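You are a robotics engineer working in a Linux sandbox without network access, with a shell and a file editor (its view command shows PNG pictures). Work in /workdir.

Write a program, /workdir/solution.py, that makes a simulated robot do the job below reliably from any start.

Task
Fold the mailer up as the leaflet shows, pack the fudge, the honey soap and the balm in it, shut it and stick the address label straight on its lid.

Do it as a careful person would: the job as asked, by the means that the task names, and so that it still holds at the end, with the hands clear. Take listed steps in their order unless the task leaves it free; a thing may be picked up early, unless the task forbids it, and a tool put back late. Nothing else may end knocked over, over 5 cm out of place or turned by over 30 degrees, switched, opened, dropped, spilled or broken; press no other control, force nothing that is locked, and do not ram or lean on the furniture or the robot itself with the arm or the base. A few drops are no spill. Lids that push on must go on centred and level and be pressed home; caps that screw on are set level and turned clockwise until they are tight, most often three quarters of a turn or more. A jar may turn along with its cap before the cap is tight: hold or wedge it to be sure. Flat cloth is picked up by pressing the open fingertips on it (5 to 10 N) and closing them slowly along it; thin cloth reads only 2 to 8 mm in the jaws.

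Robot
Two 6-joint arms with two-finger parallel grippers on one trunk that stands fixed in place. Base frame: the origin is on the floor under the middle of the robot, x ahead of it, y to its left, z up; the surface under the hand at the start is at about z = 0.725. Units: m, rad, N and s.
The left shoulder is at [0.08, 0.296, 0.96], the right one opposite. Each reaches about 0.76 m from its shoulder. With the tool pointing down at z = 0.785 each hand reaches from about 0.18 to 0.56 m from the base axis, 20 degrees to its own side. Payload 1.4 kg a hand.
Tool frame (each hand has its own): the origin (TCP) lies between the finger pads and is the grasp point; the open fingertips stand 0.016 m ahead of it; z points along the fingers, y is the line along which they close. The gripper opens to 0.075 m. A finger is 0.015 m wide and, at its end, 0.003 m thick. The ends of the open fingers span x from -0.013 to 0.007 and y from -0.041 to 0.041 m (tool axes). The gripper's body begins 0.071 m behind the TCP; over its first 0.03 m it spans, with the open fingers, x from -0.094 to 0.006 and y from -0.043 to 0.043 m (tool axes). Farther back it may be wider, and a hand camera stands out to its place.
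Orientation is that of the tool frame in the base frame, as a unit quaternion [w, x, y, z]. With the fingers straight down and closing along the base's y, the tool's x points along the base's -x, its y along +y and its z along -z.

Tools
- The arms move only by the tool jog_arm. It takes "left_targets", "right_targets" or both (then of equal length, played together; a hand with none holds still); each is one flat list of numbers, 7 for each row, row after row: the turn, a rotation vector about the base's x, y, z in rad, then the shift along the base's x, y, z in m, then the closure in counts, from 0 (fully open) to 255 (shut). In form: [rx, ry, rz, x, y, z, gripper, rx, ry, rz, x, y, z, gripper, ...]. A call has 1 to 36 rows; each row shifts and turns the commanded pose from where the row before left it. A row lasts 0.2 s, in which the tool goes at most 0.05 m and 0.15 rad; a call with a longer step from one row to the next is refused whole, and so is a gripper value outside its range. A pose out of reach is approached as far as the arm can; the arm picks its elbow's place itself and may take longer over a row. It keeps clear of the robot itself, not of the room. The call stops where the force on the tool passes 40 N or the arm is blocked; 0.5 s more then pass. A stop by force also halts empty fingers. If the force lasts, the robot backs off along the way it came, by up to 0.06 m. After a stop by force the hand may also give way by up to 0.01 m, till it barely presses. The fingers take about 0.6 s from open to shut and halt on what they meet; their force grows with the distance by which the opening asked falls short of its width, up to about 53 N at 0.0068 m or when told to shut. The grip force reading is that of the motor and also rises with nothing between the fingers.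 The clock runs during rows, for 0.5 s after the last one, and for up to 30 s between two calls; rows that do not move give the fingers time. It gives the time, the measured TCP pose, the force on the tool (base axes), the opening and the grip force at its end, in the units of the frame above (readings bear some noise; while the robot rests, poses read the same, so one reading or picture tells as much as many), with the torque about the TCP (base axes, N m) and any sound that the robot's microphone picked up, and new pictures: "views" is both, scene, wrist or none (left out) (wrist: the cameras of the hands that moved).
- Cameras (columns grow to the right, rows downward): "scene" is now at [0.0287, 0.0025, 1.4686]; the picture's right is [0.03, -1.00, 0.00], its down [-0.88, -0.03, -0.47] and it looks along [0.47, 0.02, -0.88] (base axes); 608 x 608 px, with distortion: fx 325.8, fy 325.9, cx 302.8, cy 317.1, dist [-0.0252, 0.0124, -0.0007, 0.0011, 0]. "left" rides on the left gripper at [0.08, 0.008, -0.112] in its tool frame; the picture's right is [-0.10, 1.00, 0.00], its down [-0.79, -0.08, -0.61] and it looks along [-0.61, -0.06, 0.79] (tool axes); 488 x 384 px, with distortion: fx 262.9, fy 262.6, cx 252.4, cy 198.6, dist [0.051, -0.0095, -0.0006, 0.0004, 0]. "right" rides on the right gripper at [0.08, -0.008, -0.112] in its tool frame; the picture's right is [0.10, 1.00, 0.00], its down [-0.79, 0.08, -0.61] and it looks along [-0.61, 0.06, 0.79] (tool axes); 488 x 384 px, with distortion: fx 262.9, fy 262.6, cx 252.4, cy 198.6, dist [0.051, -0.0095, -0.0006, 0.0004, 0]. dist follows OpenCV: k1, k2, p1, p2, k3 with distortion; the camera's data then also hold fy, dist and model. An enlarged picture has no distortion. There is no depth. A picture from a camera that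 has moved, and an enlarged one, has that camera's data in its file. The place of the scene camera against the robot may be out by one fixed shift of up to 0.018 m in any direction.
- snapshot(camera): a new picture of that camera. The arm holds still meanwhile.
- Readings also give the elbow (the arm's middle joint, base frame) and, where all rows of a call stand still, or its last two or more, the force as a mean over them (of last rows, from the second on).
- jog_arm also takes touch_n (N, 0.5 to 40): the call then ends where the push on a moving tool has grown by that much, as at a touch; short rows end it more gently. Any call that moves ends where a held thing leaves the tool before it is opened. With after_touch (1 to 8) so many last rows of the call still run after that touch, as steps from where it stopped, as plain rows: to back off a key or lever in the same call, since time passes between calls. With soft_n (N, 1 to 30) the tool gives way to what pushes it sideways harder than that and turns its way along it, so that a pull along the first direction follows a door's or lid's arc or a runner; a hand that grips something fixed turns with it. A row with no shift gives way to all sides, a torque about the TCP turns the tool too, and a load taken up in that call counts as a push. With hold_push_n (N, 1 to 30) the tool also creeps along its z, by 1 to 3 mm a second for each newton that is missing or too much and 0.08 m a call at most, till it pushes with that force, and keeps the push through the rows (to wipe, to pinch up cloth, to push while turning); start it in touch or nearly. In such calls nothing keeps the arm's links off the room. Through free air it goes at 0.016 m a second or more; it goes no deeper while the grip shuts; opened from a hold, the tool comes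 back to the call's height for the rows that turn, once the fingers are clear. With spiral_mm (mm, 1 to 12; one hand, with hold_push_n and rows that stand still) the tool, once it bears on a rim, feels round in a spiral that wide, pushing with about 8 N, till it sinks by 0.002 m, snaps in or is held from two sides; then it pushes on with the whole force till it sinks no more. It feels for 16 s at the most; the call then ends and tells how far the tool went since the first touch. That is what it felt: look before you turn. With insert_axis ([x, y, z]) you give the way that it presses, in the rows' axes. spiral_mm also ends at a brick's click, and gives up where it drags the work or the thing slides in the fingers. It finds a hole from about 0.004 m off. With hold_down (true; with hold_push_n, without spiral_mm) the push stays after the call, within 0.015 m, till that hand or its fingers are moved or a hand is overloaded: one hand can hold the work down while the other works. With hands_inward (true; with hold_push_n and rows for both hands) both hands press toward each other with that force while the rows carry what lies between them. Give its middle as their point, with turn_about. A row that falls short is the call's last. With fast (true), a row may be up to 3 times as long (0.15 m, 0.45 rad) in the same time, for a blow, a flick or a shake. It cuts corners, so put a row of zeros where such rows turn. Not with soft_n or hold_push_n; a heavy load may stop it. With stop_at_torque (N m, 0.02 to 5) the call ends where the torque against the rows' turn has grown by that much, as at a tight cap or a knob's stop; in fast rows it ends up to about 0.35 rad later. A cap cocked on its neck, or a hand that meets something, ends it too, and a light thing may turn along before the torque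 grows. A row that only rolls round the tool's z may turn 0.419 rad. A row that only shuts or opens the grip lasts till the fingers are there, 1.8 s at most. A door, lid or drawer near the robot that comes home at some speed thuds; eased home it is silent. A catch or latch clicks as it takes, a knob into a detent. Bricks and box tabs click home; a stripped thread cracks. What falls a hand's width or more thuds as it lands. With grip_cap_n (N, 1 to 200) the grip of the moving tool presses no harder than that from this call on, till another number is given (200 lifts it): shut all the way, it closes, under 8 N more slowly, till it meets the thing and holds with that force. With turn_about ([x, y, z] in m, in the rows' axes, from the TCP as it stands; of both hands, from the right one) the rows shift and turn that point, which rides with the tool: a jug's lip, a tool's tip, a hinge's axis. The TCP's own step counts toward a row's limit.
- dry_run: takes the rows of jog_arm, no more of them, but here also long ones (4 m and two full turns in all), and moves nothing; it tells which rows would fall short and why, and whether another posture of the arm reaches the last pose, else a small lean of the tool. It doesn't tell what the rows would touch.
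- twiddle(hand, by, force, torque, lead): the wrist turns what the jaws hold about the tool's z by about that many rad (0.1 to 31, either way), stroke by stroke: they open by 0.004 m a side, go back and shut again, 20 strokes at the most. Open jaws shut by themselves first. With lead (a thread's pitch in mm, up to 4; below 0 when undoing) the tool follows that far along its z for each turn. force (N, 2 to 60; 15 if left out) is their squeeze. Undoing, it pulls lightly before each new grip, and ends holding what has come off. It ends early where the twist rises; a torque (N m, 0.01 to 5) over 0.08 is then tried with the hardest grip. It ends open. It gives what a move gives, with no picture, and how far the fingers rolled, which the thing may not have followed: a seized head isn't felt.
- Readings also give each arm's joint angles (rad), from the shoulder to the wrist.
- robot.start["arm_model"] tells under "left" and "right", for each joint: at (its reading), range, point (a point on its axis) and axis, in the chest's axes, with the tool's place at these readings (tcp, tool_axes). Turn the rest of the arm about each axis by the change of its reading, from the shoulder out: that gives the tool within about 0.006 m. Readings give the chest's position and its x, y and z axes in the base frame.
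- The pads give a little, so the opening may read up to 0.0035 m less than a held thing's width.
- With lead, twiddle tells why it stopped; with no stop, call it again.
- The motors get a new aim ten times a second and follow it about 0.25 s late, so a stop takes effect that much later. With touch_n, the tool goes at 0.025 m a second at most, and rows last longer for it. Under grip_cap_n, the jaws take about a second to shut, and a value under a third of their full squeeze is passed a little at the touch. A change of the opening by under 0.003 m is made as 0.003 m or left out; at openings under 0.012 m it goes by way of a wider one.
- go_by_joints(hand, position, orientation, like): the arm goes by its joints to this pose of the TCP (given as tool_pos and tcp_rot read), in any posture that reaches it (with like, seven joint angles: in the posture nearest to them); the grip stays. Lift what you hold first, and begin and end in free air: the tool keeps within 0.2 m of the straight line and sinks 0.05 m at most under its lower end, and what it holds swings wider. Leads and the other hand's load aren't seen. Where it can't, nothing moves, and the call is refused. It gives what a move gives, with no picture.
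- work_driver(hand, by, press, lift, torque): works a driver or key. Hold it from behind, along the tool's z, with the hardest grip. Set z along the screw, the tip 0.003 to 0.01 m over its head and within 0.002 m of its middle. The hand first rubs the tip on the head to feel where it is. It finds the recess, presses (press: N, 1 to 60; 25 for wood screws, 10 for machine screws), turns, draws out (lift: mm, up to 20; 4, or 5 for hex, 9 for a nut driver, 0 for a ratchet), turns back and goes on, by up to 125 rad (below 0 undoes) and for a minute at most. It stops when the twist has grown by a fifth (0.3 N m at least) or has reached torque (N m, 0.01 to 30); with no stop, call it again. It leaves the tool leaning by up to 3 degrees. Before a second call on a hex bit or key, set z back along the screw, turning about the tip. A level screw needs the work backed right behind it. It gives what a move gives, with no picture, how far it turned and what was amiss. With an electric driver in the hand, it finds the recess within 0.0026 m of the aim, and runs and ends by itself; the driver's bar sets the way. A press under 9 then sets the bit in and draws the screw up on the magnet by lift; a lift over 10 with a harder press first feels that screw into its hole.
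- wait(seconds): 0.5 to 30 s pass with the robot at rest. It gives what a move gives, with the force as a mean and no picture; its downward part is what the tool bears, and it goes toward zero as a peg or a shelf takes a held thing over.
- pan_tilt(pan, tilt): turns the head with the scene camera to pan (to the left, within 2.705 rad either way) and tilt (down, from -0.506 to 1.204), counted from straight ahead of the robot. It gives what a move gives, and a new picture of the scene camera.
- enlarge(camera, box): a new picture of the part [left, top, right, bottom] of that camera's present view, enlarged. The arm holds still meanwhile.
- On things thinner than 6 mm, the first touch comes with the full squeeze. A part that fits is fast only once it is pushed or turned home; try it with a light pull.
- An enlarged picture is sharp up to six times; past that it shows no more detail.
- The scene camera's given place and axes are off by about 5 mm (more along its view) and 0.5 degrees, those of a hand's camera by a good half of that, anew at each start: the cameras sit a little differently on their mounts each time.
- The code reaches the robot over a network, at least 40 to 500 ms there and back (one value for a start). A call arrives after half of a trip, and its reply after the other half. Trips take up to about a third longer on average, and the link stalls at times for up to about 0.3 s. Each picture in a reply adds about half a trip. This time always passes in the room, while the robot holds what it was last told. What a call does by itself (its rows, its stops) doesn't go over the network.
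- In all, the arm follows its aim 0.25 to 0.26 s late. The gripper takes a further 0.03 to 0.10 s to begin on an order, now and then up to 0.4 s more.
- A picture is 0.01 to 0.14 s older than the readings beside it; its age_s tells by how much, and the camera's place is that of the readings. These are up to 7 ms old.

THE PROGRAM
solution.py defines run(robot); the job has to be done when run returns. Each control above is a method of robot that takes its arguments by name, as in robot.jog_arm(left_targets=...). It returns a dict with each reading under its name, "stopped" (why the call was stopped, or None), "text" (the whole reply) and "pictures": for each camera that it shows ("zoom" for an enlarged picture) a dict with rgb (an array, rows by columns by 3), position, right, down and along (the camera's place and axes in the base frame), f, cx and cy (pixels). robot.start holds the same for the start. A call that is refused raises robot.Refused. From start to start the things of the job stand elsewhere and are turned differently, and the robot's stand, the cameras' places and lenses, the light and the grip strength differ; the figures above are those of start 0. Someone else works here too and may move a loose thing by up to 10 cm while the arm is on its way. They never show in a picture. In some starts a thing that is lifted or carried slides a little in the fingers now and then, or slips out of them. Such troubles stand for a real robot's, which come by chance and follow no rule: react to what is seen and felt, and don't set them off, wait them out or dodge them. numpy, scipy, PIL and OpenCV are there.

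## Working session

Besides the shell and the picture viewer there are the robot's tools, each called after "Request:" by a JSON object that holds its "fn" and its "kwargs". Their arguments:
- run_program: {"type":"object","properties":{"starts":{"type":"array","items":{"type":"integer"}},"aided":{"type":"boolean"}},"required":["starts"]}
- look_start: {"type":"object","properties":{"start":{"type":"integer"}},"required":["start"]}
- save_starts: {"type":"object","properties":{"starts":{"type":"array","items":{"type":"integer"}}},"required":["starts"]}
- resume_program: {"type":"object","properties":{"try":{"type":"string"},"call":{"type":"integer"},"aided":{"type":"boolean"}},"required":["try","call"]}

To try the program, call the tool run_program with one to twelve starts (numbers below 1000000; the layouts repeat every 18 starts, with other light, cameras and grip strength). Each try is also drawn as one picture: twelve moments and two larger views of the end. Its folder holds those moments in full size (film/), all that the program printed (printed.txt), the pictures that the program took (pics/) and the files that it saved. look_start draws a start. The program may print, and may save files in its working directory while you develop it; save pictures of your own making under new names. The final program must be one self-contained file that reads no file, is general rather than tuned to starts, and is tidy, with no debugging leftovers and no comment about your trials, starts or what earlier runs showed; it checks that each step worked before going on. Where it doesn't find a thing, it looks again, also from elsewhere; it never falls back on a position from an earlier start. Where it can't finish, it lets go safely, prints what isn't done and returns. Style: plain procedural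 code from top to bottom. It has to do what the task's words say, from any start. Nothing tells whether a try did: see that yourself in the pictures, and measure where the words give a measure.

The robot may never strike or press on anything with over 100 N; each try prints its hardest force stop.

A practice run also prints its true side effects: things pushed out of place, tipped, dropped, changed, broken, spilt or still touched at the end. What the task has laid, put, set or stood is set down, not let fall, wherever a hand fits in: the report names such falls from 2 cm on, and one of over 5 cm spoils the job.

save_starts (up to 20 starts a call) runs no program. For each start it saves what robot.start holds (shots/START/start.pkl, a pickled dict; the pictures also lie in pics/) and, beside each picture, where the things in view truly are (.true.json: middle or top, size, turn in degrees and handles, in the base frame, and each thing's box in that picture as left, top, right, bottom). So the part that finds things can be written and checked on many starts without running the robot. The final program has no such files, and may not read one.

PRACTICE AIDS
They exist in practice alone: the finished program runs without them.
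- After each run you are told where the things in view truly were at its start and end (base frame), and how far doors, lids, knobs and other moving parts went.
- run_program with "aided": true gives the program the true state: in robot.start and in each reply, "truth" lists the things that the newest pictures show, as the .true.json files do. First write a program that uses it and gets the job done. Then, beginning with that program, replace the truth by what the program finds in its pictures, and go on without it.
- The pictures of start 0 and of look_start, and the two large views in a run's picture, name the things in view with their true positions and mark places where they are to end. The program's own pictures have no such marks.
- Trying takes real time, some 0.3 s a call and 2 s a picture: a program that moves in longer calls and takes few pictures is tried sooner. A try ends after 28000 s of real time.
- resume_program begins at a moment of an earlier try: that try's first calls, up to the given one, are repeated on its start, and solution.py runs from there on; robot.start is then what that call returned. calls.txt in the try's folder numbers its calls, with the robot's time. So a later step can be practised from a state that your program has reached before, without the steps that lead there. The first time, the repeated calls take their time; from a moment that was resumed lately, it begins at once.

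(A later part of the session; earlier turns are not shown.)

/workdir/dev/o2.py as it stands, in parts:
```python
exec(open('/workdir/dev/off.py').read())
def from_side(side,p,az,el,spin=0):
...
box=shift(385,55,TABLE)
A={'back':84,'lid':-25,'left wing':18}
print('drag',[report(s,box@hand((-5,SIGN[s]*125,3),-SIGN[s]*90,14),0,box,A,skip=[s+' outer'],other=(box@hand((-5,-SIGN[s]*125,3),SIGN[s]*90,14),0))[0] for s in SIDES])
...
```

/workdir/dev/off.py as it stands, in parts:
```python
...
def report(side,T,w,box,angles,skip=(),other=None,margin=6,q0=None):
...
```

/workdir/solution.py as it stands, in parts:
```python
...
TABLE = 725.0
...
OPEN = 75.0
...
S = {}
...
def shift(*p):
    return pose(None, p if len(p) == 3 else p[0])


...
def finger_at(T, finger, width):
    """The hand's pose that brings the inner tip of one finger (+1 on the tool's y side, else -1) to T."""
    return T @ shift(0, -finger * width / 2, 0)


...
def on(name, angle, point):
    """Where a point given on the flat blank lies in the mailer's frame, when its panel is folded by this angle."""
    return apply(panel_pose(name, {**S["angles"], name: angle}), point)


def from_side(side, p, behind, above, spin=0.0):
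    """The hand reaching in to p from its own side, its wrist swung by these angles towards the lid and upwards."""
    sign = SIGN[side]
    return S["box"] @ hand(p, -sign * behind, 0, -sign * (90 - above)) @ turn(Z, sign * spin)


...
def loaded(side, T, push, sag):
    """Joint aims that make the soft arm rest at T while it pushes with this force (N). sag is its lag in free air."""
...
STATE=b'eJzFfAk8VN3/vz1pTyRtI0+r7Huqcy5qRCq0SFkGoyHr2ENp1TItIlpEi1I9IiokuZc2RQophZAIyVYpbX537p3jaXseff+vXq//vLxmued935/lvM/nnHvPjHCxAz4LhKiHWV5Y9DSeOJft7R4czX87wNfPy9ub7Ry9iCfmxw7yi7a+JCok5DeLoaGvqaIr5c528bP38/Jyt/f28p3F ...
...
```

```bash
cd /workdir; grep -v "^truly" runs/023_start0/printed.txt | cut -c1-220 | head -40; sed -n 780,800p runs/023_start0/solution.py; grep -v "^truly" runs/024_start0/printed.txt | cut -c1-220 | tail -20;  sed -n 810,826p runs/024_start0/solution.py; grep -v "^truly" runs/022_start0/printed.txt | cut -c1-220 | tail -30
```

```text
  40 down right tip [-84.6 -35.9   0.3] aim [-83.9 -36.5  -6.2] F [-3.7 -1.2 14.6] w 74.7
   w 71.8 71.2 8.3 [-4.4  0.3 13.8]T 43  box[374, -7, 726],-90,0 F=16
   w 71.2T 45 held box[374, -7, 726],-90,0 F=16
0.6745562130177515
  SEEN  [393.9  -8.7] 0.3 {'front': 3}
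T 50 free box[373, -7, 727],-90,0 F=3
  54 down right tip [-88.2 -37.   -0.2] aim [-85.2 -35.4  -4.7] F [ -5.  -10.1  33.7] w 74.7
   [stop] 56 stopped in row 3 (right hand): the force on the tool passed its limit at 40 N (the readings are from after the stop); the commanded pose is now the me
   w 72.6 71.6 8.9 [-4.9 -5.3 14.6]T 57  box[376, -4, 726],-90,0 F=3
   w 71.6T 59 held box[376, -4, 726],-90,0 F=3
   [stop] 60 stopped in row 2 (right hand): the force on the tool passed its limit at 40 N (the readings are from after the stop); the commanded pose is now the me
0.6851485148514852
  SEEN  [416.2  -1.7] 0.4 {'front': 2}
T 64 free box[395, -1, 727],-89,0 F=3
  68 down right tip [-84.8 -35.6   1.6] aim [-83.7 -33.1  -3.5] F [-6.7 -8.1 30.8] w 74.1
   [stop] 69 stopped in row 1 (right hand): the force on the tool passed its limit at 40 N (the readings are from after the stop); the commanded pose is now the me
   [stop] 70 stopped in row 3 (right hand): the force on the tool passed its limit at 40 N (the readings are from after the stop); the commanded pose is now the me
   w 72.6 71.8 3.5 [-1.3 -1.6  5.6]T 71  box[398, 2, 726],-90,0 F=3
   w 71.8T 73 held box[398, 2, 726],-90,0 F=4
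0.7034068136272545
  SEEN  [430.9   3.7] 0.3 {'front': 2}
T 78 free box[410, 5, 727],-90,0 F=2
  82 down right tip [-85.2 -35.8   1.6] aim [-83.8 -33.3  -3.1] F [-10.4  -9.1  30.2] w 74.3
   w 72.8 46.9 0.1 [-2.2 -2.7  6.3]T 85  box[407, 7, 727],-90,0 F=12 Rfe=1
   w 46.9T 87 held box[407, 8, 726],-90,0 F=12 Rfe=1
0.6885964912280702
  SEEN  [428.8   5.5] -0.0 {'front': 13}
T 92 free box[408, 7, 727],-90,0 F=12 Rfe=1
  96 down right tip [-84.7 -33.5   2.6] aim [-83.6 -32.9  -2.4] F [-4.8 -7.1 25.8] w 74.3
   w 72.4 46.5 0.1 [0.5 0.5 3.3]T 99  box[410, 10, 727],-90,0 F=20 Rfe=1
  100  right tip [-49.5 -22.3   9.6] aim [-46.2 -31.   -5. ] F [-14.8  -5.9  16.8] w 10.3
T 101 closed box[420, 20, 727],-91,0 F=20 Lo=1 Rfe=1
   w 10.4T 103 held box[420, 20, 727],-91,0 F=20 Lo=1
0.676923076923077
  SEEN  [437.1  12.8] 0.4 {'front': 22}
T 108 free box[416, 14, 727],-89,0 F=20
MARK front call 108 t 215.6
        cv2.polylines(im, [np.round(c[k:] * 16).astype(np.int32)], True, (255, 0, 0), 1, cv2.LINE_AA, 4)
    cv2.imwrite(name + ".png", im[..., ::-1])
def photo(name, camera=None):
    v = snapshot(camera) if camera else close_up(apply(S["box"], [(-130, -170, 0), (-130, 170, 0), (120, 170, 150), (120, -170, 150)]))
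    cv2.imwrite(name + ".png", v["rgb"].astype(np.uint8)[..., ::-1])
STATE=b'eJzFfAk4lN37v7VUKtGrvabSat9Ddc5DNSFtijbLYDSEYewlURE1WpgWLdqjhQoVkuexRZtXRZJkX5MlSdr8n5lnjpa399X3d3Vd/7m6zHI+z+dz3/e5z33Oc85MQRIHHy4UETxMFbbyZnIlOUx3F38e/+VATy+2uzvTgbeUK+HF9PPirTETFxHx0qfp6qloD3ZhOnrZeLHZLjbubE992no1FQ1dbU0lmpqK1hwtHf6znp6anpUQZ+9uw2F7CWBqGiRKWU1FXU9LgJrD/6umoS6E2rPdvBj2XjaObI49k7qAggv+aiBCNsfDW9hMtahpUDxCwEaOE2k7x8bXycGLpc9v+fFzIb2WmooO1eDMdnLzojHcNrow+e6QjDraAtPUtSlmJZq6io66Jv9JU12P/6Q9R5cySkdXqMp0sWP7CqxSV9NV51+mqakjwGpoqJMecpw2sv4RNX4ElPlh01Snwqat1YfsixvfQzVBu7qONhU3HcpvdQ2E/jl0ypoqpOkagtCR1n6TF8aOf7WQREvIhTD/DJ+u9k9NQhXSIGHDLyKoKTBVQ02nL4LamnMEEdRTF7zTo3JBU63Puu9CqK6nR7VqaQnQGupzhCiaQMuTxnBxYfvSGDQvb44bjWHH9vaiebGYNH6AZ3jSNtPYjiSThoqWlqYgBLpapIw9i+npRSPD7+TlxHb7LsPUhAHW09bTQzCGn8CX9eo/YdSslAQXCt4KGr991uermpXVYBaT4UBzZ7gp0bycXIQDQFOQRGq6elY8rqgXjw7NKwUjkDv0h0HFs+LNpIPHMTtqpyXU00GF+NVbTcN76KDthmdz0sbTTK7092OLQh+OWFZh4LCOjucXfem8ufAMid4wsytr3wY6OBg8QKFcdRyTK/vPcSa4WET4oOOp0fzHUTp+j3rB5A75btRRSjs3V9ETRm6h4zzhCyB8gQR+SCFeH/tPrZQ8HS5Y8pB8POKO+MdgFMjhdcMsJEZHedNBtle6c2BP2TdrQU9BqfwuRTE66Bp7MsMnP5n8xGHd+CtS6nT8Mb9B2oTJ/W54Uubfdm4odvzbkA6K9+VKBLNJms7wUzNWrmIwucN+HKXCbmicb7iu1Z6Ov3o93kjp/GYysC9WjCkYaMPkDv1hrFLmLrcze9Jx8TMd5E5MWfE6ZBIJRz0TFsX34COTK/eLUSu4mhgkjD8UeSiICh3/QDlL9vn3Y5jSSuArTEyh4+dQl+xEPSH3i9HMo4MkTcHj52ZhXwBh93Nl/zmuKcVageBKOrhvrQ0C3hz4rjM+HDtfY979Nx28x8J1Te/GkZ1BAlica3T8aYggFmQyfTfSqehmXM/RuG8ZR8efSaaLnnVTJXuDuorJVf0fB7yAEIrvMSLzfRod/8S3dEUL2as/jvufMn6sTjXZr8p00HorSMs19xmZMd8KAB8rMLP9ZzgiYAqa+0gQ7ofmPrFvwRLimKR1P9YJKiqn6mzJIC6hgw4jweBlciW9ON5kD5Kt/Alawo3hyuRxB7gynFyYHPKFPdPNiyMcnyVtJxKVh1nQ8QByJExv8qeDBgPBsGByJTydNgtReWjspAvCPZkOWCg9xf0Zvjw6YRFEDVsJgV2mItzBjmw2PwHdbTZTHA1UNpEvTO/GkqpMb9I4ljpX0tHbYSOTx9IUoKqEOQ3yKQESLuxilrYAcGvwPPezJYPpIA4BIt0E5YzJ0qVDe0JgBmuOqQhL7ydZgaoykh1KhYPm5Obp5ECGR5w0lTL0ORkHv6Kv34dEaLHQhCxlQZWhg5vkX9IIvjIKgJB9MIvtxvSnebIZ7siz52g0lAgz/WfPrlM5SAexyMXvPCNMg37XMwk7hosrUq2U4ZeYS3TwhD/WyQH/s+pFqvZ99+L7eDIrfzueDAcHDtPTk+bCsGO6IPlyfnJJjKHjxdS0QgdNwrlCKI+qErhBzj4zu7K/DQa+09b/6M4mvu20XPLF6fvEDlk2kpcWyNIcmUwHMseF6hUVglwm6wXZoeRERweNVMFF6hlIPUNQoFh9Ne9f1PucR14I1UcJk4kqQk5ubuRrX7II9fU9qgj30vilsJVkQmN1IIvh5kCVzB+hD/uyTwhlcCVd2T4kkhzfZF0jnyUYfk7CWttXc9CE2xdHrqS7kw+a+PvYc4Xh/maIuBtZZr/Nv4M8Wd5eNmx3JlUDoTC/v/EKXZcXus6fOX/heYmwC0CesND0CbI2CD3ug9zvS1HkMcsG+cpi/FBawT/cZNn/SJbdLahZ3+kx+8Asx/906a8fepPvDY1fHH7uy1x+2TXN+07hJ2v/o1OE1vZx5ZSrkqsS3/+LtSO/74Cfjf0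WDmpd9+/G/i+hlRVUiP+LsfI/hNaRQy5qaExG34B9QpUeOo731cifs+XJNVoOuXig431V+F+zpf/4P+FXg08NdDwFrYO/cwkIl7X9uPTj2CeXGv829gk0T/+BfEFL777Z+ne6gOnNlfQkJ39ytpN383Z191chV5Ucpoqrt4uXE4PDYfjzuNI2HCa51PQkVxD2XrwostYIkDzuQDcHChJFzu4hPCNRO94u3kreTFNRUwlTiVAeK4or6eDl787kXyTmOIcXHka1i3NF5/KWLl1q0ks+BH9MRbx4duFGQRKafkRlbxu4Nm/71beRtqBA+7hWUI4XWM51j3UbOhreM/Ov2B9si4vTH7d8IHFmF2lv75Stwx/ffBd3oUUaJlkHNHfleeFRdi+t719bB7Km1elVk7igY3nZr92nEiL/+WgHPNIMrgR/3Ag2MsQYXjxWJOsg3z3WYeTcAPLNyXAjtccbYg8cuv8AXBhutbxCoxwU6OhemHHlPbDfnCU7fOY7kKY+jxE+sAc4htlbvVz0gCKX5JDrYeavWE3FQgW8tka9EqMUL0kQi8fRr+TOkIKjhu10EI36gM/Ycba22F8Eiqw8Nie14jTYHzbrwAL2t3bhM0DtNlscjYNeSEHhdQS6nrLDnb8u/qUd4pQd+6mgLIWO/EcGBwrepnCp50pzeJSfcP4cKJgAeyOo56ksqr3RnWpPioQb+de7baHeD9oEH/FvTbwiqfdVW6nrOp2o65YeoNoDtlDPn50pHL6fspua4Po3+x99i9/KO/Ro18EHIDU47NhO0AZQy//6eZeUT9Uc8n1s99l3Cw4+wDVZGuPSjgeDFpvCKosrAXjhojPelg+CQNCD3WNCydwTmC3u5eT+C6upcUJaHfTg3o2vab1teNICiH1odAfHDkl1Lz4aANLPZpV8fugHd5l6Dsu/4g5WL+C8iiVZF4lajj/xJAjHmlPWPChzhgsWPl4eficAb07vgAeyg/CHq4ZNINXxzVFrkgtqhZ3WX+ZLMjkcNucXdspSKb/fo/6UVTXDCSgwXNmRdTxQPgB3+tveDx+haX4/9G48WOOQ1F07+gBuKhZbO/vaGfyv8REVH94FAOLzgMKYNQfwpNwgJwm6Bq78pu3J8gUYrDRjp4flfgFBFznV97KawLENxdetAufiWwYV7HMf5Q0WljKNzyXZAmeppfZjVshAk+ErAnb7yhGP9M6/WTe0A6es9nFi+goWPf8+Vp+a2cms0asFJtJiirvkO8Ael4ZPFzvqwQLBiy5waqxqucKAHnCp4wmJrBWE47+6a1d8xHt5ThZYEFvr3jy3GVQ7ztEKS6sC+aZuxpvLfGDs7lXXY2LbgHic34VLqpm4epVhQXlvPJ6xUibh/Ehd+P79ON+BH4+C0EWvy9ILqgA7TyPkXWQzrv/cyChaae9vddevBsEAgX2GNFERkasua/fNP7UWSzr6KeOqxGxs16XLhyakz8Cet2mEOE08DkeeHtDUrFRCRBl21NEwD4hwOdX2NxPO2GMdUkNlDuyYi30WcWj+XPcKKvD2f7TI2EOMqt9/Mj4kmEB8CLdPdcUSYgQd01RM7q3tvg096TelZ8+PIabHdVSZbeMSSBfxIVzR0cpPH9ashe9K9vw1pK4Ilx9O567YI0sg+5Au4kO4yI5ZLg9urYYGcSJVRa9k+vxA9iFdxIdwA5eLTRh/QFtQTnb9R3lPmRjyekVKPRhcctZ93uA28LXIr2m6egvIpV3jsA50Aus0YzKZesC+rK6ZG/Y9wftLmX3WQ9RWf2oBqlPi7JyxYuDzadsV7/JCUHPqkfyHRH94bbmqdfHkMjDzBgx+VV+PT343yf11VhUuu9OvMr/NEkpFD5k5ztUDKFxqmKN/sQawMm4vMgNNuNMyZ/H6sX8kZdJSeNuL1jIxpsmCYr3LSpnRFVvTSmwXZi7Um/heLfsokW6opHx7eRXhEHpo11GCIBDuajLXY7ibJ3b0xrm7ga9MsPP7080uOjfDKR1J52+NjIKNRfNMD8Vvh4gP4c44jwJ10qaYTyMvUWP5XfjpaaZa5dZMODd7oHFRSiBEuogP4cKiqu+xh9rD9YppS7vfNIEbJ6Z+kskfBZF9SBfxIVzPwTm8DRes4Kidq6OJKh2I/ED2IV3Eh3CjT+l+HLJyVb8pw68tpQUNIO6uqW441gIm8zPlTTuYoS51Zfy6t30pk3GSX27e9psyOaJmY9x6WkDaV86IMwHF+LGV83KGnCzERb+eU814Fwh33/d7DWeX4e6Zm174f63HlYp0N8mdrsJP3BmR+rzcEi6azQ44PmM9LjW0aYLD1hrwprf1BZ3RhPOcv5gdG/pHUiZ+k+cwZfUNWG1Cy5BdWrMypRlyx/760Elkbev9evrVbmJvseIjB51SYtu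63VJJmmcJhOsmQiM5uQzstp7K8GhrI6zVJ1G092Ip7FRaNnYMew+sfDQ68svLKxDxIdzyuCi7raKGGEe89bPZOxwutG/aoQx4BHZz+rwj8hp9uogP4YZI31FV328OP3iHE3ImMoSu68wihrEKRPYhXcSHcHm8tSMT1CzhoDuBi6xXjYHID2Qf0kV8CKc1Lc9aOgP2mzJLyESxrWsHzuleUaMlngHBYidahFr8PCwC58jaU3JWBA5TTjzRFlvdb8pknItqTZZpBjR1rrhMRhl+fhMx0OLKczD4XZOY3whPeGnsDcljkTjOtu5SSXjdiHeFbBpxOqEGPzZJoXnrBFuYGHNjx7Gp1YCbFW5iLlkOTAIrij3F6vGj6UsVTS5G/ImUUcmV4FjdYWDqH5p9N/8tmykxUdXCRlYxU6oIt4nYagLhJFA+mVlGbH4rIqbcnUkg3DvPBrrqUHeMYSmb9VzKAou5/+zDlZ31cNnzsDs6q45Bhz2Bky9e84GID+FseyJPEyamWMrcUgmHx4VQQ69LPFrhMNRaH1jrNfM4gXQRH8JtmdEhPjmMAStkWB771IcS7TqwrviRSp99SBfxIdwgy7Xvp263hMo3yiIdc3Qg8gPZh3QRH8JN2SA1YWcJvd+USaBXbR6ZkAc+BvKTphLwp6mJIb3gwJsAoG39ArAEL5qBXnK+T8bJJ/2uZfTbYxqMHqcBhrQ8UTS9CVwonLadsa0GJFY6P0qZ4QW/NGvkN2fXA98hQLvkWAloXOx0TF+hBo8dr2BIW+IEW699Vbo3tx6v2z6udA9RAXbWqWKT4irxlzlyf3/Y+HtLz35S5pO5/sKvUxmYj7ib46G187DukbqjZ7FlMG2xo1498AaMjJGd6mpVTgx8X57gQyMIhKvv2MjmRdhhHzSrPl7Th9hfH49MN2aWwdp3bscilqcSBoGB6obBqQTiQ7jx8ZtmdZ9diGm+9B+eu/s2HJN/WsFXPBF+dlXtsJ6/HyJdxIdwl4iAQToVFrAsar1N0lRFol5hZdzRhXMJZB/SRXwIlyN6stqIZg1T6zrlaS3zIPID2Yd0ER/C9bJLWnreGvWbMtSyth148IuJe7Fw2dsL7vkIpiLgTdYei2EikJqg2vpNmWtPXZMc798EQXVeRWmlJUDK43pz8d43oKdrjNWmSWRKfIk68LyoDbRV6zo+PpWMe8wPPXlkzjV8Z4WDbYSjKtwFyx0OSVwC6z2UjqgefAPaCxgzx6g+x7d7vkj4MO2PpMxuUQVo7sLBwl1jd0zLXJCp4XZ5klv8XKzwaolve0gqkV2uusaE1Ubga/YdHV1aTCCcAlZQOdbHBtNneqQ+nWCAPdMdf3XC2WJo9rCrw2LeXbjEdmPY8ZJEiPgQrqz44DbW4tXYFBH/LxXxWbA65+JiG+ObhKpt5MZ37xIJpIv4EO581ovrI1VXwLZ9yyyDO+bCqw282/eqZSCyD+kiPoRLmccN2jbXBaqrDgvU71kFkR/IPqSL+BCuPu/jUO2pK/pNGWpZWw+2jOTXm2TAv39KzheH1J1UMs5f6XSb9wBqzdPTb8rgbiHFWQ+q8BlMz06btCfgzIaUGw61jUDkmYiWhpYrPBPtqD/6SA0YdCj6sNarRiA3e4SbxIkssGUC86lcsCJcv3dsRMSnKnyp6iXPjUVVYCy2QcVgfw1eNEJ0loTBH5mYNJ5FW15KsMbKX750TXEj72TOxKs6lk3FdtaKTVSQy4VjTgUdSFMpIaZHfen+RE8nEG54T4fxsVtOmImWQVO0+ULsNWfMts7cKmhz4mKyya27xHFehLya+RUC8SFcT/k6b4M0DPOePfv6otrb0G/ejvZ58qHExwF7nBOw3RDpIj6E6207wo1fsh72dtpN44kvIAZtVW6e26lPIPuQLuJDONOcwmjGLHMoW5JWtIylA5EfyD6ki/gQbulGk+nmvYb9pgy1dqkD1NqlEYziZ0hNJ4g47Ca7g2gHMW2x5MK4B/CnL3rV135TJjGmwdCFaMFPzjSIOp9aDGIyxzHSCh+DxAf7G1vC/KDygPGfS+VfAhvZDP+Yi/XgnP4eRYPEKkBz2bK28dBa4mHRW9M7xjtwMKRSXOvvGrDqOktZZXITrhbfmr545B9Z/ha1ZYcrLliH8TKMfRekGWHRS0GlawOGXY73CDjMugW7up5NXDagmHhr56BTJ36OQDj/vLCDZaeY2JxD062GONKxS04nxP1tK2C5S5JKSEEaEVb56PncJdcIxIdwNlYifmr5C7HltctWbvorC94xMVriG5BB3Bqb/ipAZQ9EuogP4eZOKyy4RlsDt6Zz6K131IjJnGlXckepE8g+pIv4EO7ePqf8xw9XwMMy43PPLpCByA9kH9JFfAinHNgc0xG8sN+UEax+C6uBg0H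FsojDBWCNYNEiAqk7pGeAan8PLATr35p+U0ZORyJQye8ueDsBe9sRUgMueoRMdUptBEutFWzOzneHh05XbPgo1QoeBOmMspbKBC3+iZ5uNkW4jLsmU/rYOpheFJW8SewpnjNSnBb6tRHo0/HI61FVeEDFas3Ban+kyqRcuKTUVuyE3T/tef5s5hRswo5XY8tuamIwU+GF7qozsOj9tOLULbVEquG0iOKYbALhPA4Xs0IuO2Jstd0ti7cvwDxoa9bs/lIBFS6LKqQHHyW+jK7O1g44TCA+hFt/LnPdrc0rsewHPR8Z13Nh9uI2QrLXGIqJ2A7NN9tJIF3Eh3DpvTXEUJu1UFM2dNbhR+14QUHsLts7swhkH9JFfAhXxGlo5O1jwFXrjt6z+WIAkR/IPqSL+BDOtzvG7XwxWsswuZLUl05Y+7kDPO0ZLgwOL4rHOv7jQQLr1D+PEYykUHfwQkkUV5zp/6v99m85s9vTVbx1ciruKqP8aIFGE64/Blw65F+DL66Iyh/cbA61Yamd0/M2oC0ZvCXrYBJ+e8VVd6mdV3HbG4Phx9jx8PHDxdhhYAN0fKw6eyNrcBmTGWKnljcBEQsrXnimDfE7OcMVZzi5/sc4ifaSZh7XrMNvtjacbtySA6ofjrkWtrsHbDc9q3zUuAvAjMhPh/17gGbeJKMlwY+pjVEJT+Yvt/i/uX4k+C8FZ94b3LPRxVvB8jme3nkpfP/dGCCxfpHJY1UPuLrr8oXP+s/xG9uzb9VGvgGNzR7uaWUXgb+pw91HnoHQfv32+7rD4nBadM3083JngFX3yIklHW14Jivz78ti+35ruHhzJQUHZfwTF9aFfw/BfP81cdqPKvCE2Z8SpL6WgVHpjYqLNbuBXIq37rKuTjBt85hcjmkPqPd3933mVkHdKcf//z5oYSX/zhGLYObM5FCpksKljkwchUcsaz0JdMRCHYkwqfYEH0IAS4+k4lzoBwv47UqBFJ4dCQUTsugWCm+9jeJffIA60nnmR103J5D6PI06YmHd/j+crgDFxsRHydtfgeLmO2dUJ7f0nZb8r5/rbZ2PDZjcghs94b7eRbb7XOMdveGxBc+ezWx7IbkSPBirOGhofhjuPF5Sg9nbRvVy1n/leN55dZmXJDJrQuReaZ4vuDWhNaPBawVYeXCOa8UYH5gr4XNWPpT8/OXjh0a9beBzgywn5l4Yrjj8mEj9skDiamzGwbQjK/HOkwnLze6G4S3B8QJlxa2sGO2y37xXuffvZyoDXqwN7hkSil9N/yqVPZYFmo48M/RU3gVipy4rPnRtO5gVt99zrM4R/IpSwsPBBruBcan7zctiO3HJ6i33k26E4PtaRjpqZyzDj8PRSbQPc+DWd3jB11dixMC3JbYmTg1gdubCYxHXVuKlBw80ntVigKr6xCEDLzFAg82HRXNfluHhZ8vvXlSsBiLvLQ8PM6XOVFiF/3maQi3wKgH/zCT44GuQzb9VyOoQ7ji8BYKnsT19OxT9zdqyWffezylIxms+2mi7hDYB+uJz849OqgEmsszrk1/4wCMnOPTjtW1gXIPrPnAzAWTmiO+123gF5Fs4vVw6w5wYiI3ar6ITDK46PFumqFUDjlw2qN9+pAlPPrVPcaTqH1noyRoaR76s34ANnPEsccnQKZkVZ3ZNXBA9MbNzHj1KRn0/YXpqmN6Sw6WE14v5S5J7AgiEc3mR0thy1gHjbe/+Ima6ADNVlem+5VQJr18mfN7LMAkd7UrZbauOQ8SHcBs9NGxpISZYdEXnBaIlG26JY4smDvaCNvdm2Rk+jYR9ukI+hHNsamclM9fDwp17Vi8plySW9m6XThabCJF9SBfxIdzbi47WZx5Ywjn7d09ubRzQ5weyD+kiPoSb7TxvODTX7XehR+aJ0R6XGuHpSZNwB6ITSAhWdh1gseCmoAd4Cnavyvvd53Tnafz9sbcFz4YSK/LwYjAj7mV55ahC4HDTqXbwHH+oYLxqTbt0GXhuWOe/qLUe5K98WLwqswrUyEQfeFVpTxRfWuQiOzkYpL7Wqy3bWgP2hJwRi7Jtwh+/Cew6KPFHUibnguOu/MlMbOTZAUkmcQaYheHlJVNZxpi8Q0D1jS+XYFOo/WyTuVXE/atHpu5svU0g3DadT8zb7zlYpJxad/wAU+z5k0flrmLNUPrQs6UzdiYQo0OyFmURJyHiQ7jJuhuu3G4zxSYqBRrc/poL39a9/NuxPIdI396TYqEeAJEu4kM4+RfVuqPk7KHm2/e8j+JjCEuZ0MFT4iQIZB/SRXwIV/940ObgRCvoeGzGmeRSTYj8QPYhXcSHcCluTUX1T8z7TZlpgpypFVaZBrBBsCXRBdCWOfW+B1AHde/6TZnzUeMv3pJ+g7tIrZdXmlWMD6xfOd56RyH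+dn/GEGffQGigv0NFtOQF/mFIben9CQ3g/JEusy+Hq8CIR4NC/8q2J1xiPh/a/YIDlOQvec1g14BSk/jPo1ya8BKX1xqLh/yRlFn28pO76o0N2GVxxftybSrY3aATdxvfjMdiAjjNs1QPwemHdEKUi0qJZ/SZklv9zhMIt3T77HOHSx2wMgUlu3xNI+yyll2BpWo5vD3BdZjxphhiZkZMQnRwBIH4EO7tyINbr+YYYs/EsqQ+78iAYO7upT7DfInbC/dN3ekbBJEu4kO48OXL9ntErIYaJtOz0562g6ETZ5j12E4lkH1IF/Eh3MEEzKbyiSV8tcPquGLKOIj8QPYhXcSHcGHx4Y/0X/S/A0FtgbcKN6vugq3kuzRjMXjhWA5ZdwpBHv9czlYECo50Sxr6TRmDYdwyv0nN+KzY3ZH5o8vwpPnBcSyFUtC5P239Pl8ODHe2thn8JA2PBUu78ysbwYXTqWXs5zVgu/yZL1FeG4m2iAqld0rV+Ez6ieBNOeXAXX1rw+a0Ovy6XGtO4N9/5HZyXc76adJxNpi7qMYn9evTsHMtDgpXRGZgiZ71+DmLnVD9WnLR/JnPiS+bXFelmhMEwnmcPCCq8NYNE7v99d3FG6sx+gbaB0mzOhgqq8I5Xn6e0JNoPLxs+U4C8SFcjf0Da0sLEyw82iTTsu5vaPwq+NXisTxCdfxwl9q8UxDpIj6EO9+Teq9A2xZOZmdUK8/pAR+Gt38646tEIPuQLuJDOElQmsgOWAUL2o/0KlZrQeQHsg/pIj6EW9alMvV4aP87ENSOw0lhFakGgnmq4Qt494V/3l8nPJhrFu6DevW7llnZmbTKRS4Nl+bK1QYaNoF6roTobpsaUOIeuW3zRi94fNREsCqzHpQ6WezS2l2CS5Vr7E1TqgGidecsaLvcia7TyuFdhvWgumhkN8e7AmywjNnhlF2J6x+3tGsI+iNb40qZM67Nc7bDitwHm98TBZllcPMVlrRYpimWxtG6cJPYZtwgKhpdQcy6XUwv2Z5FIBxN/FHxWgc7zCj6xkhiKMBy7i+p225YBqdxudsi027Dk9WzjDiyaRDxIZxJfm3zkj2LsEzn/bbaX2/Di2KyOPPmDeLJliVdCSt4BNJFfAgXWq37kFdmAVUtlUKOJivDuRfkL3wdbQCRfUgX8SHcvmdHFdo0bGFe3a3DB25hEPmB7EO6iA/hRq1dCi/sW9BvymwT5ESLcFMqT5gaopBa7j4XnrL0Cieqxn5TxmnSvPmHVqbgwXv9WWcnPwfh9qHVq7e8AR88NWzyjJ3g2U/dRWeetoHBNtfLJxokAU+z9/Ui9omA5ng/OeTpSkJGr/tr4YHz+Ijr04ytdr8BMk2y8RO9n+ONF0YXVC//IynjK7Pv1OGhHtjjx4p2pycbYdC8+4D2l+mZtM0LQzLmpMLXVza0cRRbCE27ANnBF58QCJdVNWTdFX1bbIq62WJFBYgV5y2uPJP+DOpoFbbeY+QQGzOCLo3UjSUQH8JJTZBjbd1njmHYtgerl+XAsDvbP4fKRsEJ+za+mSB/FSJdxIdwbySVFveqrYRe9aW2c2vnEsy6O4O3yb3GkX1IF/EhXJD1ddfBkSxYEV4/fZfGCoj8QPYhXcSHcHln5x85P9vsN78ZUtF3m0sthyWEKXMEb+fvjId3g6bp/K+KvO9/a9xiTxzeUgXc5HCXVfpPwNObcVcDahvBQ4v8p7vqXKGmnn7nOLca4KXmaLSiqxFvvft4zSunbFw6VaphCTAneO0Rw1dJVYOi4apfFxdXAcxUfnrsjho8Oio2t3PTH5mYjAdee1DtbIudH7eqzV+Unmk6cc+5imb5zLvTPMLcP+UQ5VKq3JOrnxOSa/wDx7zOJBDuLG1se4zDJsw74OBOhfmLMP0R1++zJtbA7Zsu3Vmx5y7EiyyWlsTcgIgP4TK3TxtcnoVhqhbW89UW3IHWMaaH3e/ZEfPwMIWrX8IIpIv4EC490FGkDFhBna15pUNSjeBVzPO1mzuEyD6ki/gQjn39+ZXqG+bQV2VSeMkIA4j8QPYhXcSHcGFp8gdKni/qN2Wom+oqcIR/eHK/DvgLcuM94H9x8YlZe98dU+b90wtvdn7qN2WeeH8saShtAVNm4NDlRDEwNt7ks3bJY1CQfMZ0qbQ/PHLLbH9iQhk488Wy51FuPX7wZuoVuVtV+LOMkptSzhhcf9J3wruBPmBY24eS8Js1YN6Is/vLtJpwjlZstPTMP7L83euR++Wi+2rswu6jYlyTRZkDxz9ekFg+P7NiupbbDfYdQsV+zh7fukICPst/+MbNAyIc5h/LszZ0wMp1ne0mcRZgmKjfCbep5RCeWag5iJ0OPyi5GcW3ZEDEh3BXNW73GkYYYtsuJdFEM3A4vmicyoPkFLh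kyRTnIUPcIdJFfAi3oFt2RHTvavgy8JxoeKgmjG983DZ9hwHss0+oi/gQTl6yrddx4RLYzEy0HCYh1+cHsg/pIj6EM/oc8WyIcf9fJqK+1fpC+C3WfED9NkkU1hVOKesJfAGujF/nYFDRBRbd7CRXN6X9pozy2rTa3Ft38U89d3cWBdeAr8S01AGpjSCu5JB+hJ87vKpEKD/4+gZ4PNBZU6eVid90PdZReqAIuK2umd6Y50AU39107YzqU/DmPvtoUW8jmHnVYURYSBVuVih7dLTdH6kyIExqistMFoabeo7xOq2cmRG30UL5Mi2zWgKmh8WeIUYF+dkMVa4hzq/eXTBgCjk6hTgPxhM52c+O2B2jzinsp2T1KOpsqFlTCWOS3HdY+p6Hk1+ybLWuX4aID+Fwc0wvcfFKrFTR7q/u2XlwyrKDSkpJpwkTw9XiTwN9CKSL+BDObHhE0I7ctVDN7X3Uyx3twLw6fmvgGBWI7EO6iA/hxoUNGq21yxYWnLodVhw/ByI/kH1IF/EhXEuJ+lg9DN0xMZ23krFy3sb/s538IzwjIVZCwRmJ8y7ys/9KhIqV8h2r0lJAzqq1EWs1mvC3H6er7d1Sg9NeWh/L/2sVFJvCjbta2gaKnM2vRt1NAjpL1RmfEuMBfOM/cm7leGLF+KG+hfMtgNu4qFpaZA2eqKDzbOmKJsAN6Tp9SNyW+J1EcN77SyPJ3Be4RKZ/UmDjGj16Lb6tJS549PF7QGy5JXaY+AByOzdHu8x+D9jFnUXtAT3g4bknqbX5TwV3f84H/911IW8Qs9FAX3tVK15Fi9jkzCoC652VqtcO9MNnGaZunsTxgBPFp0zUcSoCPhKHxGtWtAJbkexq/YLDeP0oVoudQiDhHcRmSdtb4/aaHxayNx/Bhy2RmnT+Sxv+Sm1o69+yv3tKIsX2YXL4X3UX/DRFnLPR7p+VwMxWjPxnKrIL2S4iOAgaYM9wZXIYPNY+rqjjL+qHGFU/ZAT7uhu8qOMBay8ovJj6cXA/l7VwqNOKx57CH2o4OHn+6vBJkrpoJu0J22ZgQTQux8h+qsgMB3lpKRED2hfhqm5nRdMlV/atlCgb/Jn832/z/0MRd7bnfx/nLY12nTFqx0ngbyQ229eoBQ+47XOc8bYctI9dt6Jn5EI4a+gk23Gf2/CYNVavZ38+ij/9GrrXzXY/mL9T0y9ecyhsS/hLc/RGK3xx4UHVR+/LcdhqHHN5UQse0jh40av7h36zt8Tt2H7/ZibKq2MaVxa87m0Dn+abB2zW4eCIwzvmcEH1FT8o/BwgHGpPD9Fqm36I9i+jpp3CxYX+lqXcAcLf52/leYfyVP4fj9hiUA=='
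def run(robot):
    restore(robot)
    s = "right"
    travel(s, S["box"] @ hand((-85, -35, 120), 90), OPEN)
    for tilt, stroke, last in ((0, 14, None), (30, 40, None), (30, 45, None), (30, 45, None), (30, 50, 12)):
        th = S["angles"].get("front", 0)
        prise(s, (-47, -35), 90, 1, tilt, 9.5 + 62 * np.cos(np.radians(th)), stroke, last)
        print(look_at_mailer(front=20)); show(); truth("free")
    mark("front")
  60 dragged right tip [  27.5 -120.     1. ] aim [  23.8 -111.3   -3.4] F [ 0.9 -5.1 11.8] w 0.0
0.8460176991150442
  SEEN  [340.4   6. ] 6.5 {}
T 65  box[319, 7, 727],-83,0 Lt=1
MARK dragged call 65 t 115.5
  70 bear -0.3 left tip [ -1.2 195.3   1.9] aim [  0.1 194.8  -0.1] F [-0.5  2.8 10.5] w 74.9
  71 bear -0.3 left tip [ -0.9 194.9   1.5] aim [  0.1 194.8  -2.4] F [ 0.3  3.3 20.5] w 74.7
   w 68.2 49.6 0.1 [-1.1  1.   8. ]T 74  box[318, 10, 727],-84,0
   w 40.099999999999994T 76 held box[318, 12, 727],-84,0
0.8709677419354839
  SEEN  [338.6   9.2] 6.4 {'left inner': 4}
T 82 free box[318, 11, 727],-84,0
  86 bear -0.1 left tip [ -0.6 195.9   1.8] aim [  1.2 196.2  -0.8] F [-0.6  1.1 14.1] w 74.9
  87 bear -0.1 left tip [ -0.8 195.8   1.4] aim [  1.2 196.2  -2.3] F [-0.3  1.1 20.5] w 74.9
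   w 68.6 52.8 0.0 [ 2.2 -1.7  3.5]T 90  box[318, 11, 727],-83,0 Li=4
   w 40.9T 92 held box[318, 11, 727],-83,0 Li=4
0.8581560283687943
  SEEN  [338.9   8.3] 6.6 {'left inner': 7}
T 98 free box[318, 10, 727],-83,0 Li=4
MARK side call 98 t 159.8
    for _ in range(2):
        drag(goal, {s: hand((30, SIGN[s] * 125, CARD), 0) for s in SIDES})
        park(*SIDES)
        print(look_at_mailer()); show(); truth()
    mark("dragged")
    s = "left"
    travel(s, S["box"] @ hand((0, 190, 100), 0), OPEN)
    for stroke in (24, 40):
        th = S["angles"].get("left inner", 0)
        prise(s, (0, 158), 0, 1, 5 + 61 * np.cos(np.radians(th)), stroke)
        go(s, shift(0, 120, 60) @ aim(s))
        print(look_at_mailer(**{"left inner": 20})); show(); truth("free")
    mark("side")
    22.5 56.0 0.1 [-5.   0.9 14.1]T 45  box[376, -7, 727],-90,0 Lbe=8
    33.75 52.8 0.0 [-4.6  0.4 11.4]T 47  box[376, -6, 727],-90,0 Lbe=8
    45.0 52.8 0.1 [-4.1  2.8  7.3]T 49  box[378, -3, 727],-90,0 Lbe=8
T 51 held box[378, -3, 727],-90,0 Lbe=8
T 55 free box[378, -3, 727],-90,0
  SEEN  [398.3  -4.7] -0.3 {'left back ear': 10}
  60 down left tip [-86.  115.2   0.9] aim [-83.9 116.9  -7.6] F [ 1.4  6.4 25.7] w 74.3
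  61 closed left tip [-86.9 110.9   1. ] aim [-83.9 111.6  -7.5] F [ 2.7  7.  25.1] w 64.6
    11.25 64.0 7.8 [ 2.9  2.7 21.4]T 63  box[377, -3, 727],-90,0 Lbe=8 Lfe=15
    22.5 62.1 5.1 [ 2.5 -2.8 17.9]T 65  box[377, -3, 727],-90,0 Lbe=8 Lfe=29
    33.75 56.2 0.0 [-0.3 -1.6 12.7]T 67  box[377, -4, 727],-90,0 Lbe=8 Lfe=16
    45.0 52.8 0.1 [-1.4  1.4  7.2]T 69  box[377, -3, 727],-90,0 Lbe=8 Lfe=16
T 71 held box[377, -3, 727],-90,0 Lbe=8 Lfe=16
Traceback (most recent call last):
  File "solution.py", line 759, in run
    prise("left", (-84, 78), (-84, 142.3), 45, 0, 9); park("left"); truth("free"); look_at_mailer(**{"left front ear": 25}); show()
                                                      ~~~~^^^^^^^^
  File "solution.py", line 587, in park
    move({side: [shift(0, 0, max(0, 900 - aim(side)[2, 3])) @ aim(side), park_pose(side)] for side in sides}, speed=220)
    ~~~~^^^^^^^^^^^^^^^^^^^^^^^^^^^^^^^^^^^^^^^^^^^^^^^^^^^^^^^^^^^^^^^^^^^^^^^^^^^^^^^^^^^^^^^^^^^^^^^^^^^^^^^^^^^^^^^^
  File "solution.py", line 230, in move
    plans = {side: waypoints(side, path, speed) for side, path in paths.items()}
                   ~~~~~~~~~^^^^^^^^^^^^^^^^^^^
  File "solution.py", line 222, in waypoints
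    raise Failed(f"the {side} hand cannot reach {np.round(goal[:3, 3])}")
<run_path>.Failed: the left hand cannot reach [315.  98. 900.]
```

```bash
cd /workdir
sed -n '/^def run/,$p' runs/036_start0/solution.py | cut -c1-260; cat > dev/o3.py <<'EOF'
exec(open('/workdir/dev/off.py').read())
A={'back':78,'lid':-27,'left wing':18}
for bx,by in((385,50),(400,25),(400,-20)):
  B=shift(bx,by,TABLE);S['box']=B;S['angles']=A
  print('box',bx,by)
  for az in (0,-15):
    for th,v,el,spin in((0,150,23,0),(0,74,23,0),(25,74,15,-10),(45,74,15,-25),(65,74,15,-40),(82,74,15,-55)):
      p=on('front',th,(-104,v,-0)) if th else (-100,v,5)
      T=finger_at(from_side('left',p,az,el,spin),1,OPEN)
      r,q=report('left',T,OPEN,B,{**A,'front':th if th else 30},skip=('front','left front ear'))
      print('  ',az,th,v,el,r,np.degrees(q).round())
  for th,az,el in((50,-12,15),(88,-10,20),(114,-10,30),(137,-6,38),(150,-4,40)):
      T=from_side('left',on('front',th,(-108,74,-5)),az,el)
      r,q=report('left',T,0,B,{**A,'front':th},skip=('front',))
      print('  shut',az,th,el,r,np.degrees(q).round())
EOF
python3 dev/o3.py
```

```text
def run(robot):
    restore(robot)
    global rep
    rep = lambda *a: None
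    s, o = "left", "right"
    shove("fudge", (330, 460), 0); park(s)
    look_at_mailer(); show(); mark("clear")
    H = S["box"] @ hand((-25, -5, CARD), 90, 15, -8)
    hold(o, H, 24); B = S["box"]
    low = lambda p, az, el, spin=0: finger_at(B @ side_hand(p, az, el, spin), 1, OPEN)
    P = low((178, 146, 5), 0, 23)
    travel(s, shift(0, 20, 60) @ P, OPEN); go(s, P, settle=1); steer(s, P); st("ready", s); mark("ready")
    go(s, low((178, 100, 5), 0, 23), speed=60, settle=1); st("under", s)
    go(s, low((175, 96, 25), 0, 15), speed=60, settle=1); st("lift", s); photo("a")
    for th, v, el, spin in [(25, 78, 14, 10), (45, 74, 14, 25), (65, 74, 14, 40)]:
        p = apply(panel_pose("back", {"back": th}), (56.5 + 110, v, 0))
        go(s, low(p, 0, el, spin), speed=60, settle=1); st(th, s); photo(f"c{th:03d}")
    mark("first")
box 385 50
   0 0 150 23 j5:23 [-11.  47. 125.  32.  25. -27.]
   0 0 74 23 j5:21, plate-left front ear 3 [  5.  43. 138. -12.  23.  12.]
   0 25 74 15 j5:13, fB-left outer -1, plate-table 2, plate-left front ear 5, plate-left outer -1, plate-left top -1, plate-left inner 1 [  2.  47. 134.  -7.  15.  16.]
   0 45 74 15 j5:13, fB-table -7, fB-left outer -1, fB-left top -1, plate-table -6, plate-left front ear 5, plate-left outer -0, plate-left top -7, plate-left inner -7 [  1.  48. 130.  -0.  15.  28.]
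   0 65 74 15 j5:13, fB-table -14, fB-left outer -1, fB-left top -1, plate-table -13, plate-left outer 2, plate-left top -4, plate-left inner -7 [ -0.  50. 125.   5.  15.  40.]
   0 82 74 15 j5:13, fB-table -21, fB-left outer -1, fB-left top -1, fB-left inner 1, plate-table -21, plate-left outer 3, plate-left top -3, plate-left inner -10 [ -1.  53. 120.   9.  15.  52.]
   -15 0 150 23 j5:21 [-15.  41. 143.  -5.  23.   1.]
   -15 0 74 23 j3:21 [  4.  45. 154. -57.  30.  42.]
   -15 25 74 15 j4:18, fB-left top -0, fB-left inner -1, plate-table 2, plate-left inner -1 [  0.  52. 153. -70.  21.  56.]
   -15 45 74 15 j5:18, fB-table -7, fB-left top -0, fB-left inner -0, plate-table -6, plate-left top 6, plate-left inner -7 [ -1.  51. 150. -63.  20.  69.]
   -15 65 74 15 j5:18, fB-table -14, fB-left inner -1, plate-table -13, plate-left top 5, plate-left inner -6 [ -2.  51. 146. -57.  20.  82.]
   -15 82 74 15 j5:17, fB-table -21, fB-left top -0, fB-left inner -1, plate-table -21, plate-left top 5, plate-left inner -10 [ -3.  54. 143. -55.  19.  95.]
  shut -12 50 15 j5:16, fA-left front ear -1, fB-left front ear -1 [ -1.  53. 149. -57.  18.  36.]
  shut -10 88 20 j5:20, fA-left front ear -1, fB-left front ear -1 [ -0.  42. 141. -29.  22.  27.]
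  shut -10 114 30 j5:30, fB-left front ear -1 [  2.  37. 135. -12.  32.  24.]
  shut -6 137 38 j5:37 [  5.  38. 124.   4.  39.  17.]
  shut -4 150 40 j5:39, plate-left wing 4 [  6.  41. 120.   8.  41.  15.]
box 400 25
   0 0 150 23 j5:22 [ -6.  46. 126.  21.  24. -14.]
   0 0 74 23 j5:23, plate-left front ear 3 [ 10.  44. 137. -22.  25.  23.]
   0 25 74 15 j5:14, fB-left outer -1, plate-table 2, plate-left front ear 5, plate-left outer -1, plate-left top -1, plate-left inner 1 [  6.  48. 135. -26.  16.  33.]
   0 45 74 15 j5:14, fB-table -7, fB-left outer -1, fB-left top -1, plate-table -6, plate-left front ear 5, plate-left outer -0, plate-left top -7, plate-left inner -7 [  5.  48. 131. -18.  16.  45.]
   0 65 74 15 j5:14, fB-table -14, fB-left outer -1, fB-left top -1, plate-table -13, plate-left outer 2, plate-left top -4, plate-left inner -7 [  4.  50. 126. -12.  16.  57.]
   0 82 74 15 j5:13, fB-table -21, fB-left outer -1, fB-left top -1, fB-left inner 1, plate-table -21, plate-left outer 3, plate-left top -3, plate-left inner -10 [  4.  54. 121.  -8.  15.  69.]
   -15 0 150 23 j5:22 [ -8.  42. 145. -23.  24.  17.]
   -15 0 74 23 j3:24 [ 10.  47. 151. -63.  33.  50.]
   -15 25 74 15 j4:10, fB-left top -0, fB-left inner -1, plate-table 2, plate-left inner -1 [  6.  55. 150. -78.  26.  66.]
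   -15 45 74 15 j4:16, fB-table -7, fB-left top -0, fB-left inner -0, plate-table -6, plate-left top 6, plate-left inner -7 [  4.  53. 147. -72.  24.  79.]
   -15 65 74 15 j4:21, fB-table -14, fB-left inner -1, plate-table -13, plate-left top 5, plate-left inner -6 [  3.  54. 144. -67.  24.  92.]
   -15 82 74 15 j6:12, fB-table -21, fB-left top -0, fB-left inner -1, plate-table -21, plate-left top 5, plate-left inner -10, wrist-table 0 [  3.  56. 140. -65.  23. 106.]
  shut -12 50 15 j4:19, fA-left front ear -1, fB-left front ear -1, wrist-table 4 [  4.  56. 147. -69.  22.  49.]
  shut -10 88 20 j5:23, fA-left front ear -1, fB-left front ear -1 [  5.  44. 140. -39.  25.  38.]
  shut -10 114 30 j5:32, fB-left front ear -1 [  7.  39. 132. -18.  34.  31.]
  shut -6 137 38 j5:38 [  9.  40. 121.   1.  40.  23.]
  shut -4 150 40 j5:40, plate-left wing 4 [  9.  43. 116.   6.  42.  20.]
box 400 -20
   0 0 150 23 j5:21 [  3.  44. 134.  -5.  23.   9.]
   0 0 74 23 j5:27, plate-left front ear 3 [ 18.  46. 137. -40.  29.  40.]
   0 25 74 15 j5:19, fB-left outer -1, plate-table 2, plate-left front ear 5, plate-left outer -1, plate-left top -1, plate-left inner 1 [ 15.  51. 137. -53.  21.  56.]
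   0 45 74 15 j5:18, fB-table -7, fB-left outer -1, fB-left top -1, plate-table -6, plate-left front ear 5, plate-left outer -0, plate-left top -7, plate-left inner -7 [ 14.  51. 134. -46.  20.  68.]
   0 65 74 15 j5:17, fB-table -14, fB-left outer -1, fB-left top -1, plate-table -13, plate-left outer 2, plate-left top -4, plate-left inner -7 [ 12.  52. 129. -40.  19.  80.]
   0 82 74 15 j5:17, fB-table -21, fB-left outer -1, fB-left top -1, fB-left inner 1, plate-table -21, plate-left outer 3, plate-left top -3, plate-left inner -10 [ 11.  55. 126. -37.  19.  93.]
   -15 0 150 23 j3:25 [  2.  44. 150. -50.  29.  39.]
   -15 0 74 23 j4:16 [ 20.  50. 149. -72.  41.  61.]
   -15 25 74 15 UNREACH 7, j4:1, fB-table -5, fB-left top 1, fB-left inner 0, plate-table -3, plate-left top 5, plate-left inner -6, wrist-table 5 [ 16.  58. 149. -87.  34.  77.]
   -15 45 74 15 j4:4, fB-table -7, fB-left top -0, fB-left inner -0, plate-table -6, plate-left top 6, plate-left inner -7 [ 14.  56. 146. -84.  33.  90.]
   -15 65 74 15 j4:8, fB-table -14, fB-left inner -1, plate-table -13, plate-left top 5, plate-left inner -6, wrist-table 3 [ 13.  57. 143. -80.  31. 104.]
   -15 82 74 15 UNREACH 2, j6:1, fB-table -21, fB-left top 0, fB-left inner -1, plate-table -22, plate-left top 5, plate-left inner -10, wrist-table -7 [ 12.  59. 140. -78.  30. 117.]
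  shut -12 50 15 j4:4, fA-left front ear -1, fB-left front ear -1, wrist-table -4 [ 14.  59. 146. -84.  30.  62.]
  shut -10 88 20 j5:29, fA-left front ear -1, fB-left front ear -1 [ 14.  47. 140. -55.  31.  52.]
  shut -10 114 30 j5:36, fB-left front ear -1 [ 15.  40. 132. -28.  38.  43.]
  shut -6 137 38 j5:41 [ 16.  41. 121.  -7.  43.  33.]
  shut -4 150 40 j5:42, plate-left wing 4 [ 16.  44. 115.  -1.  44.  30.]
```

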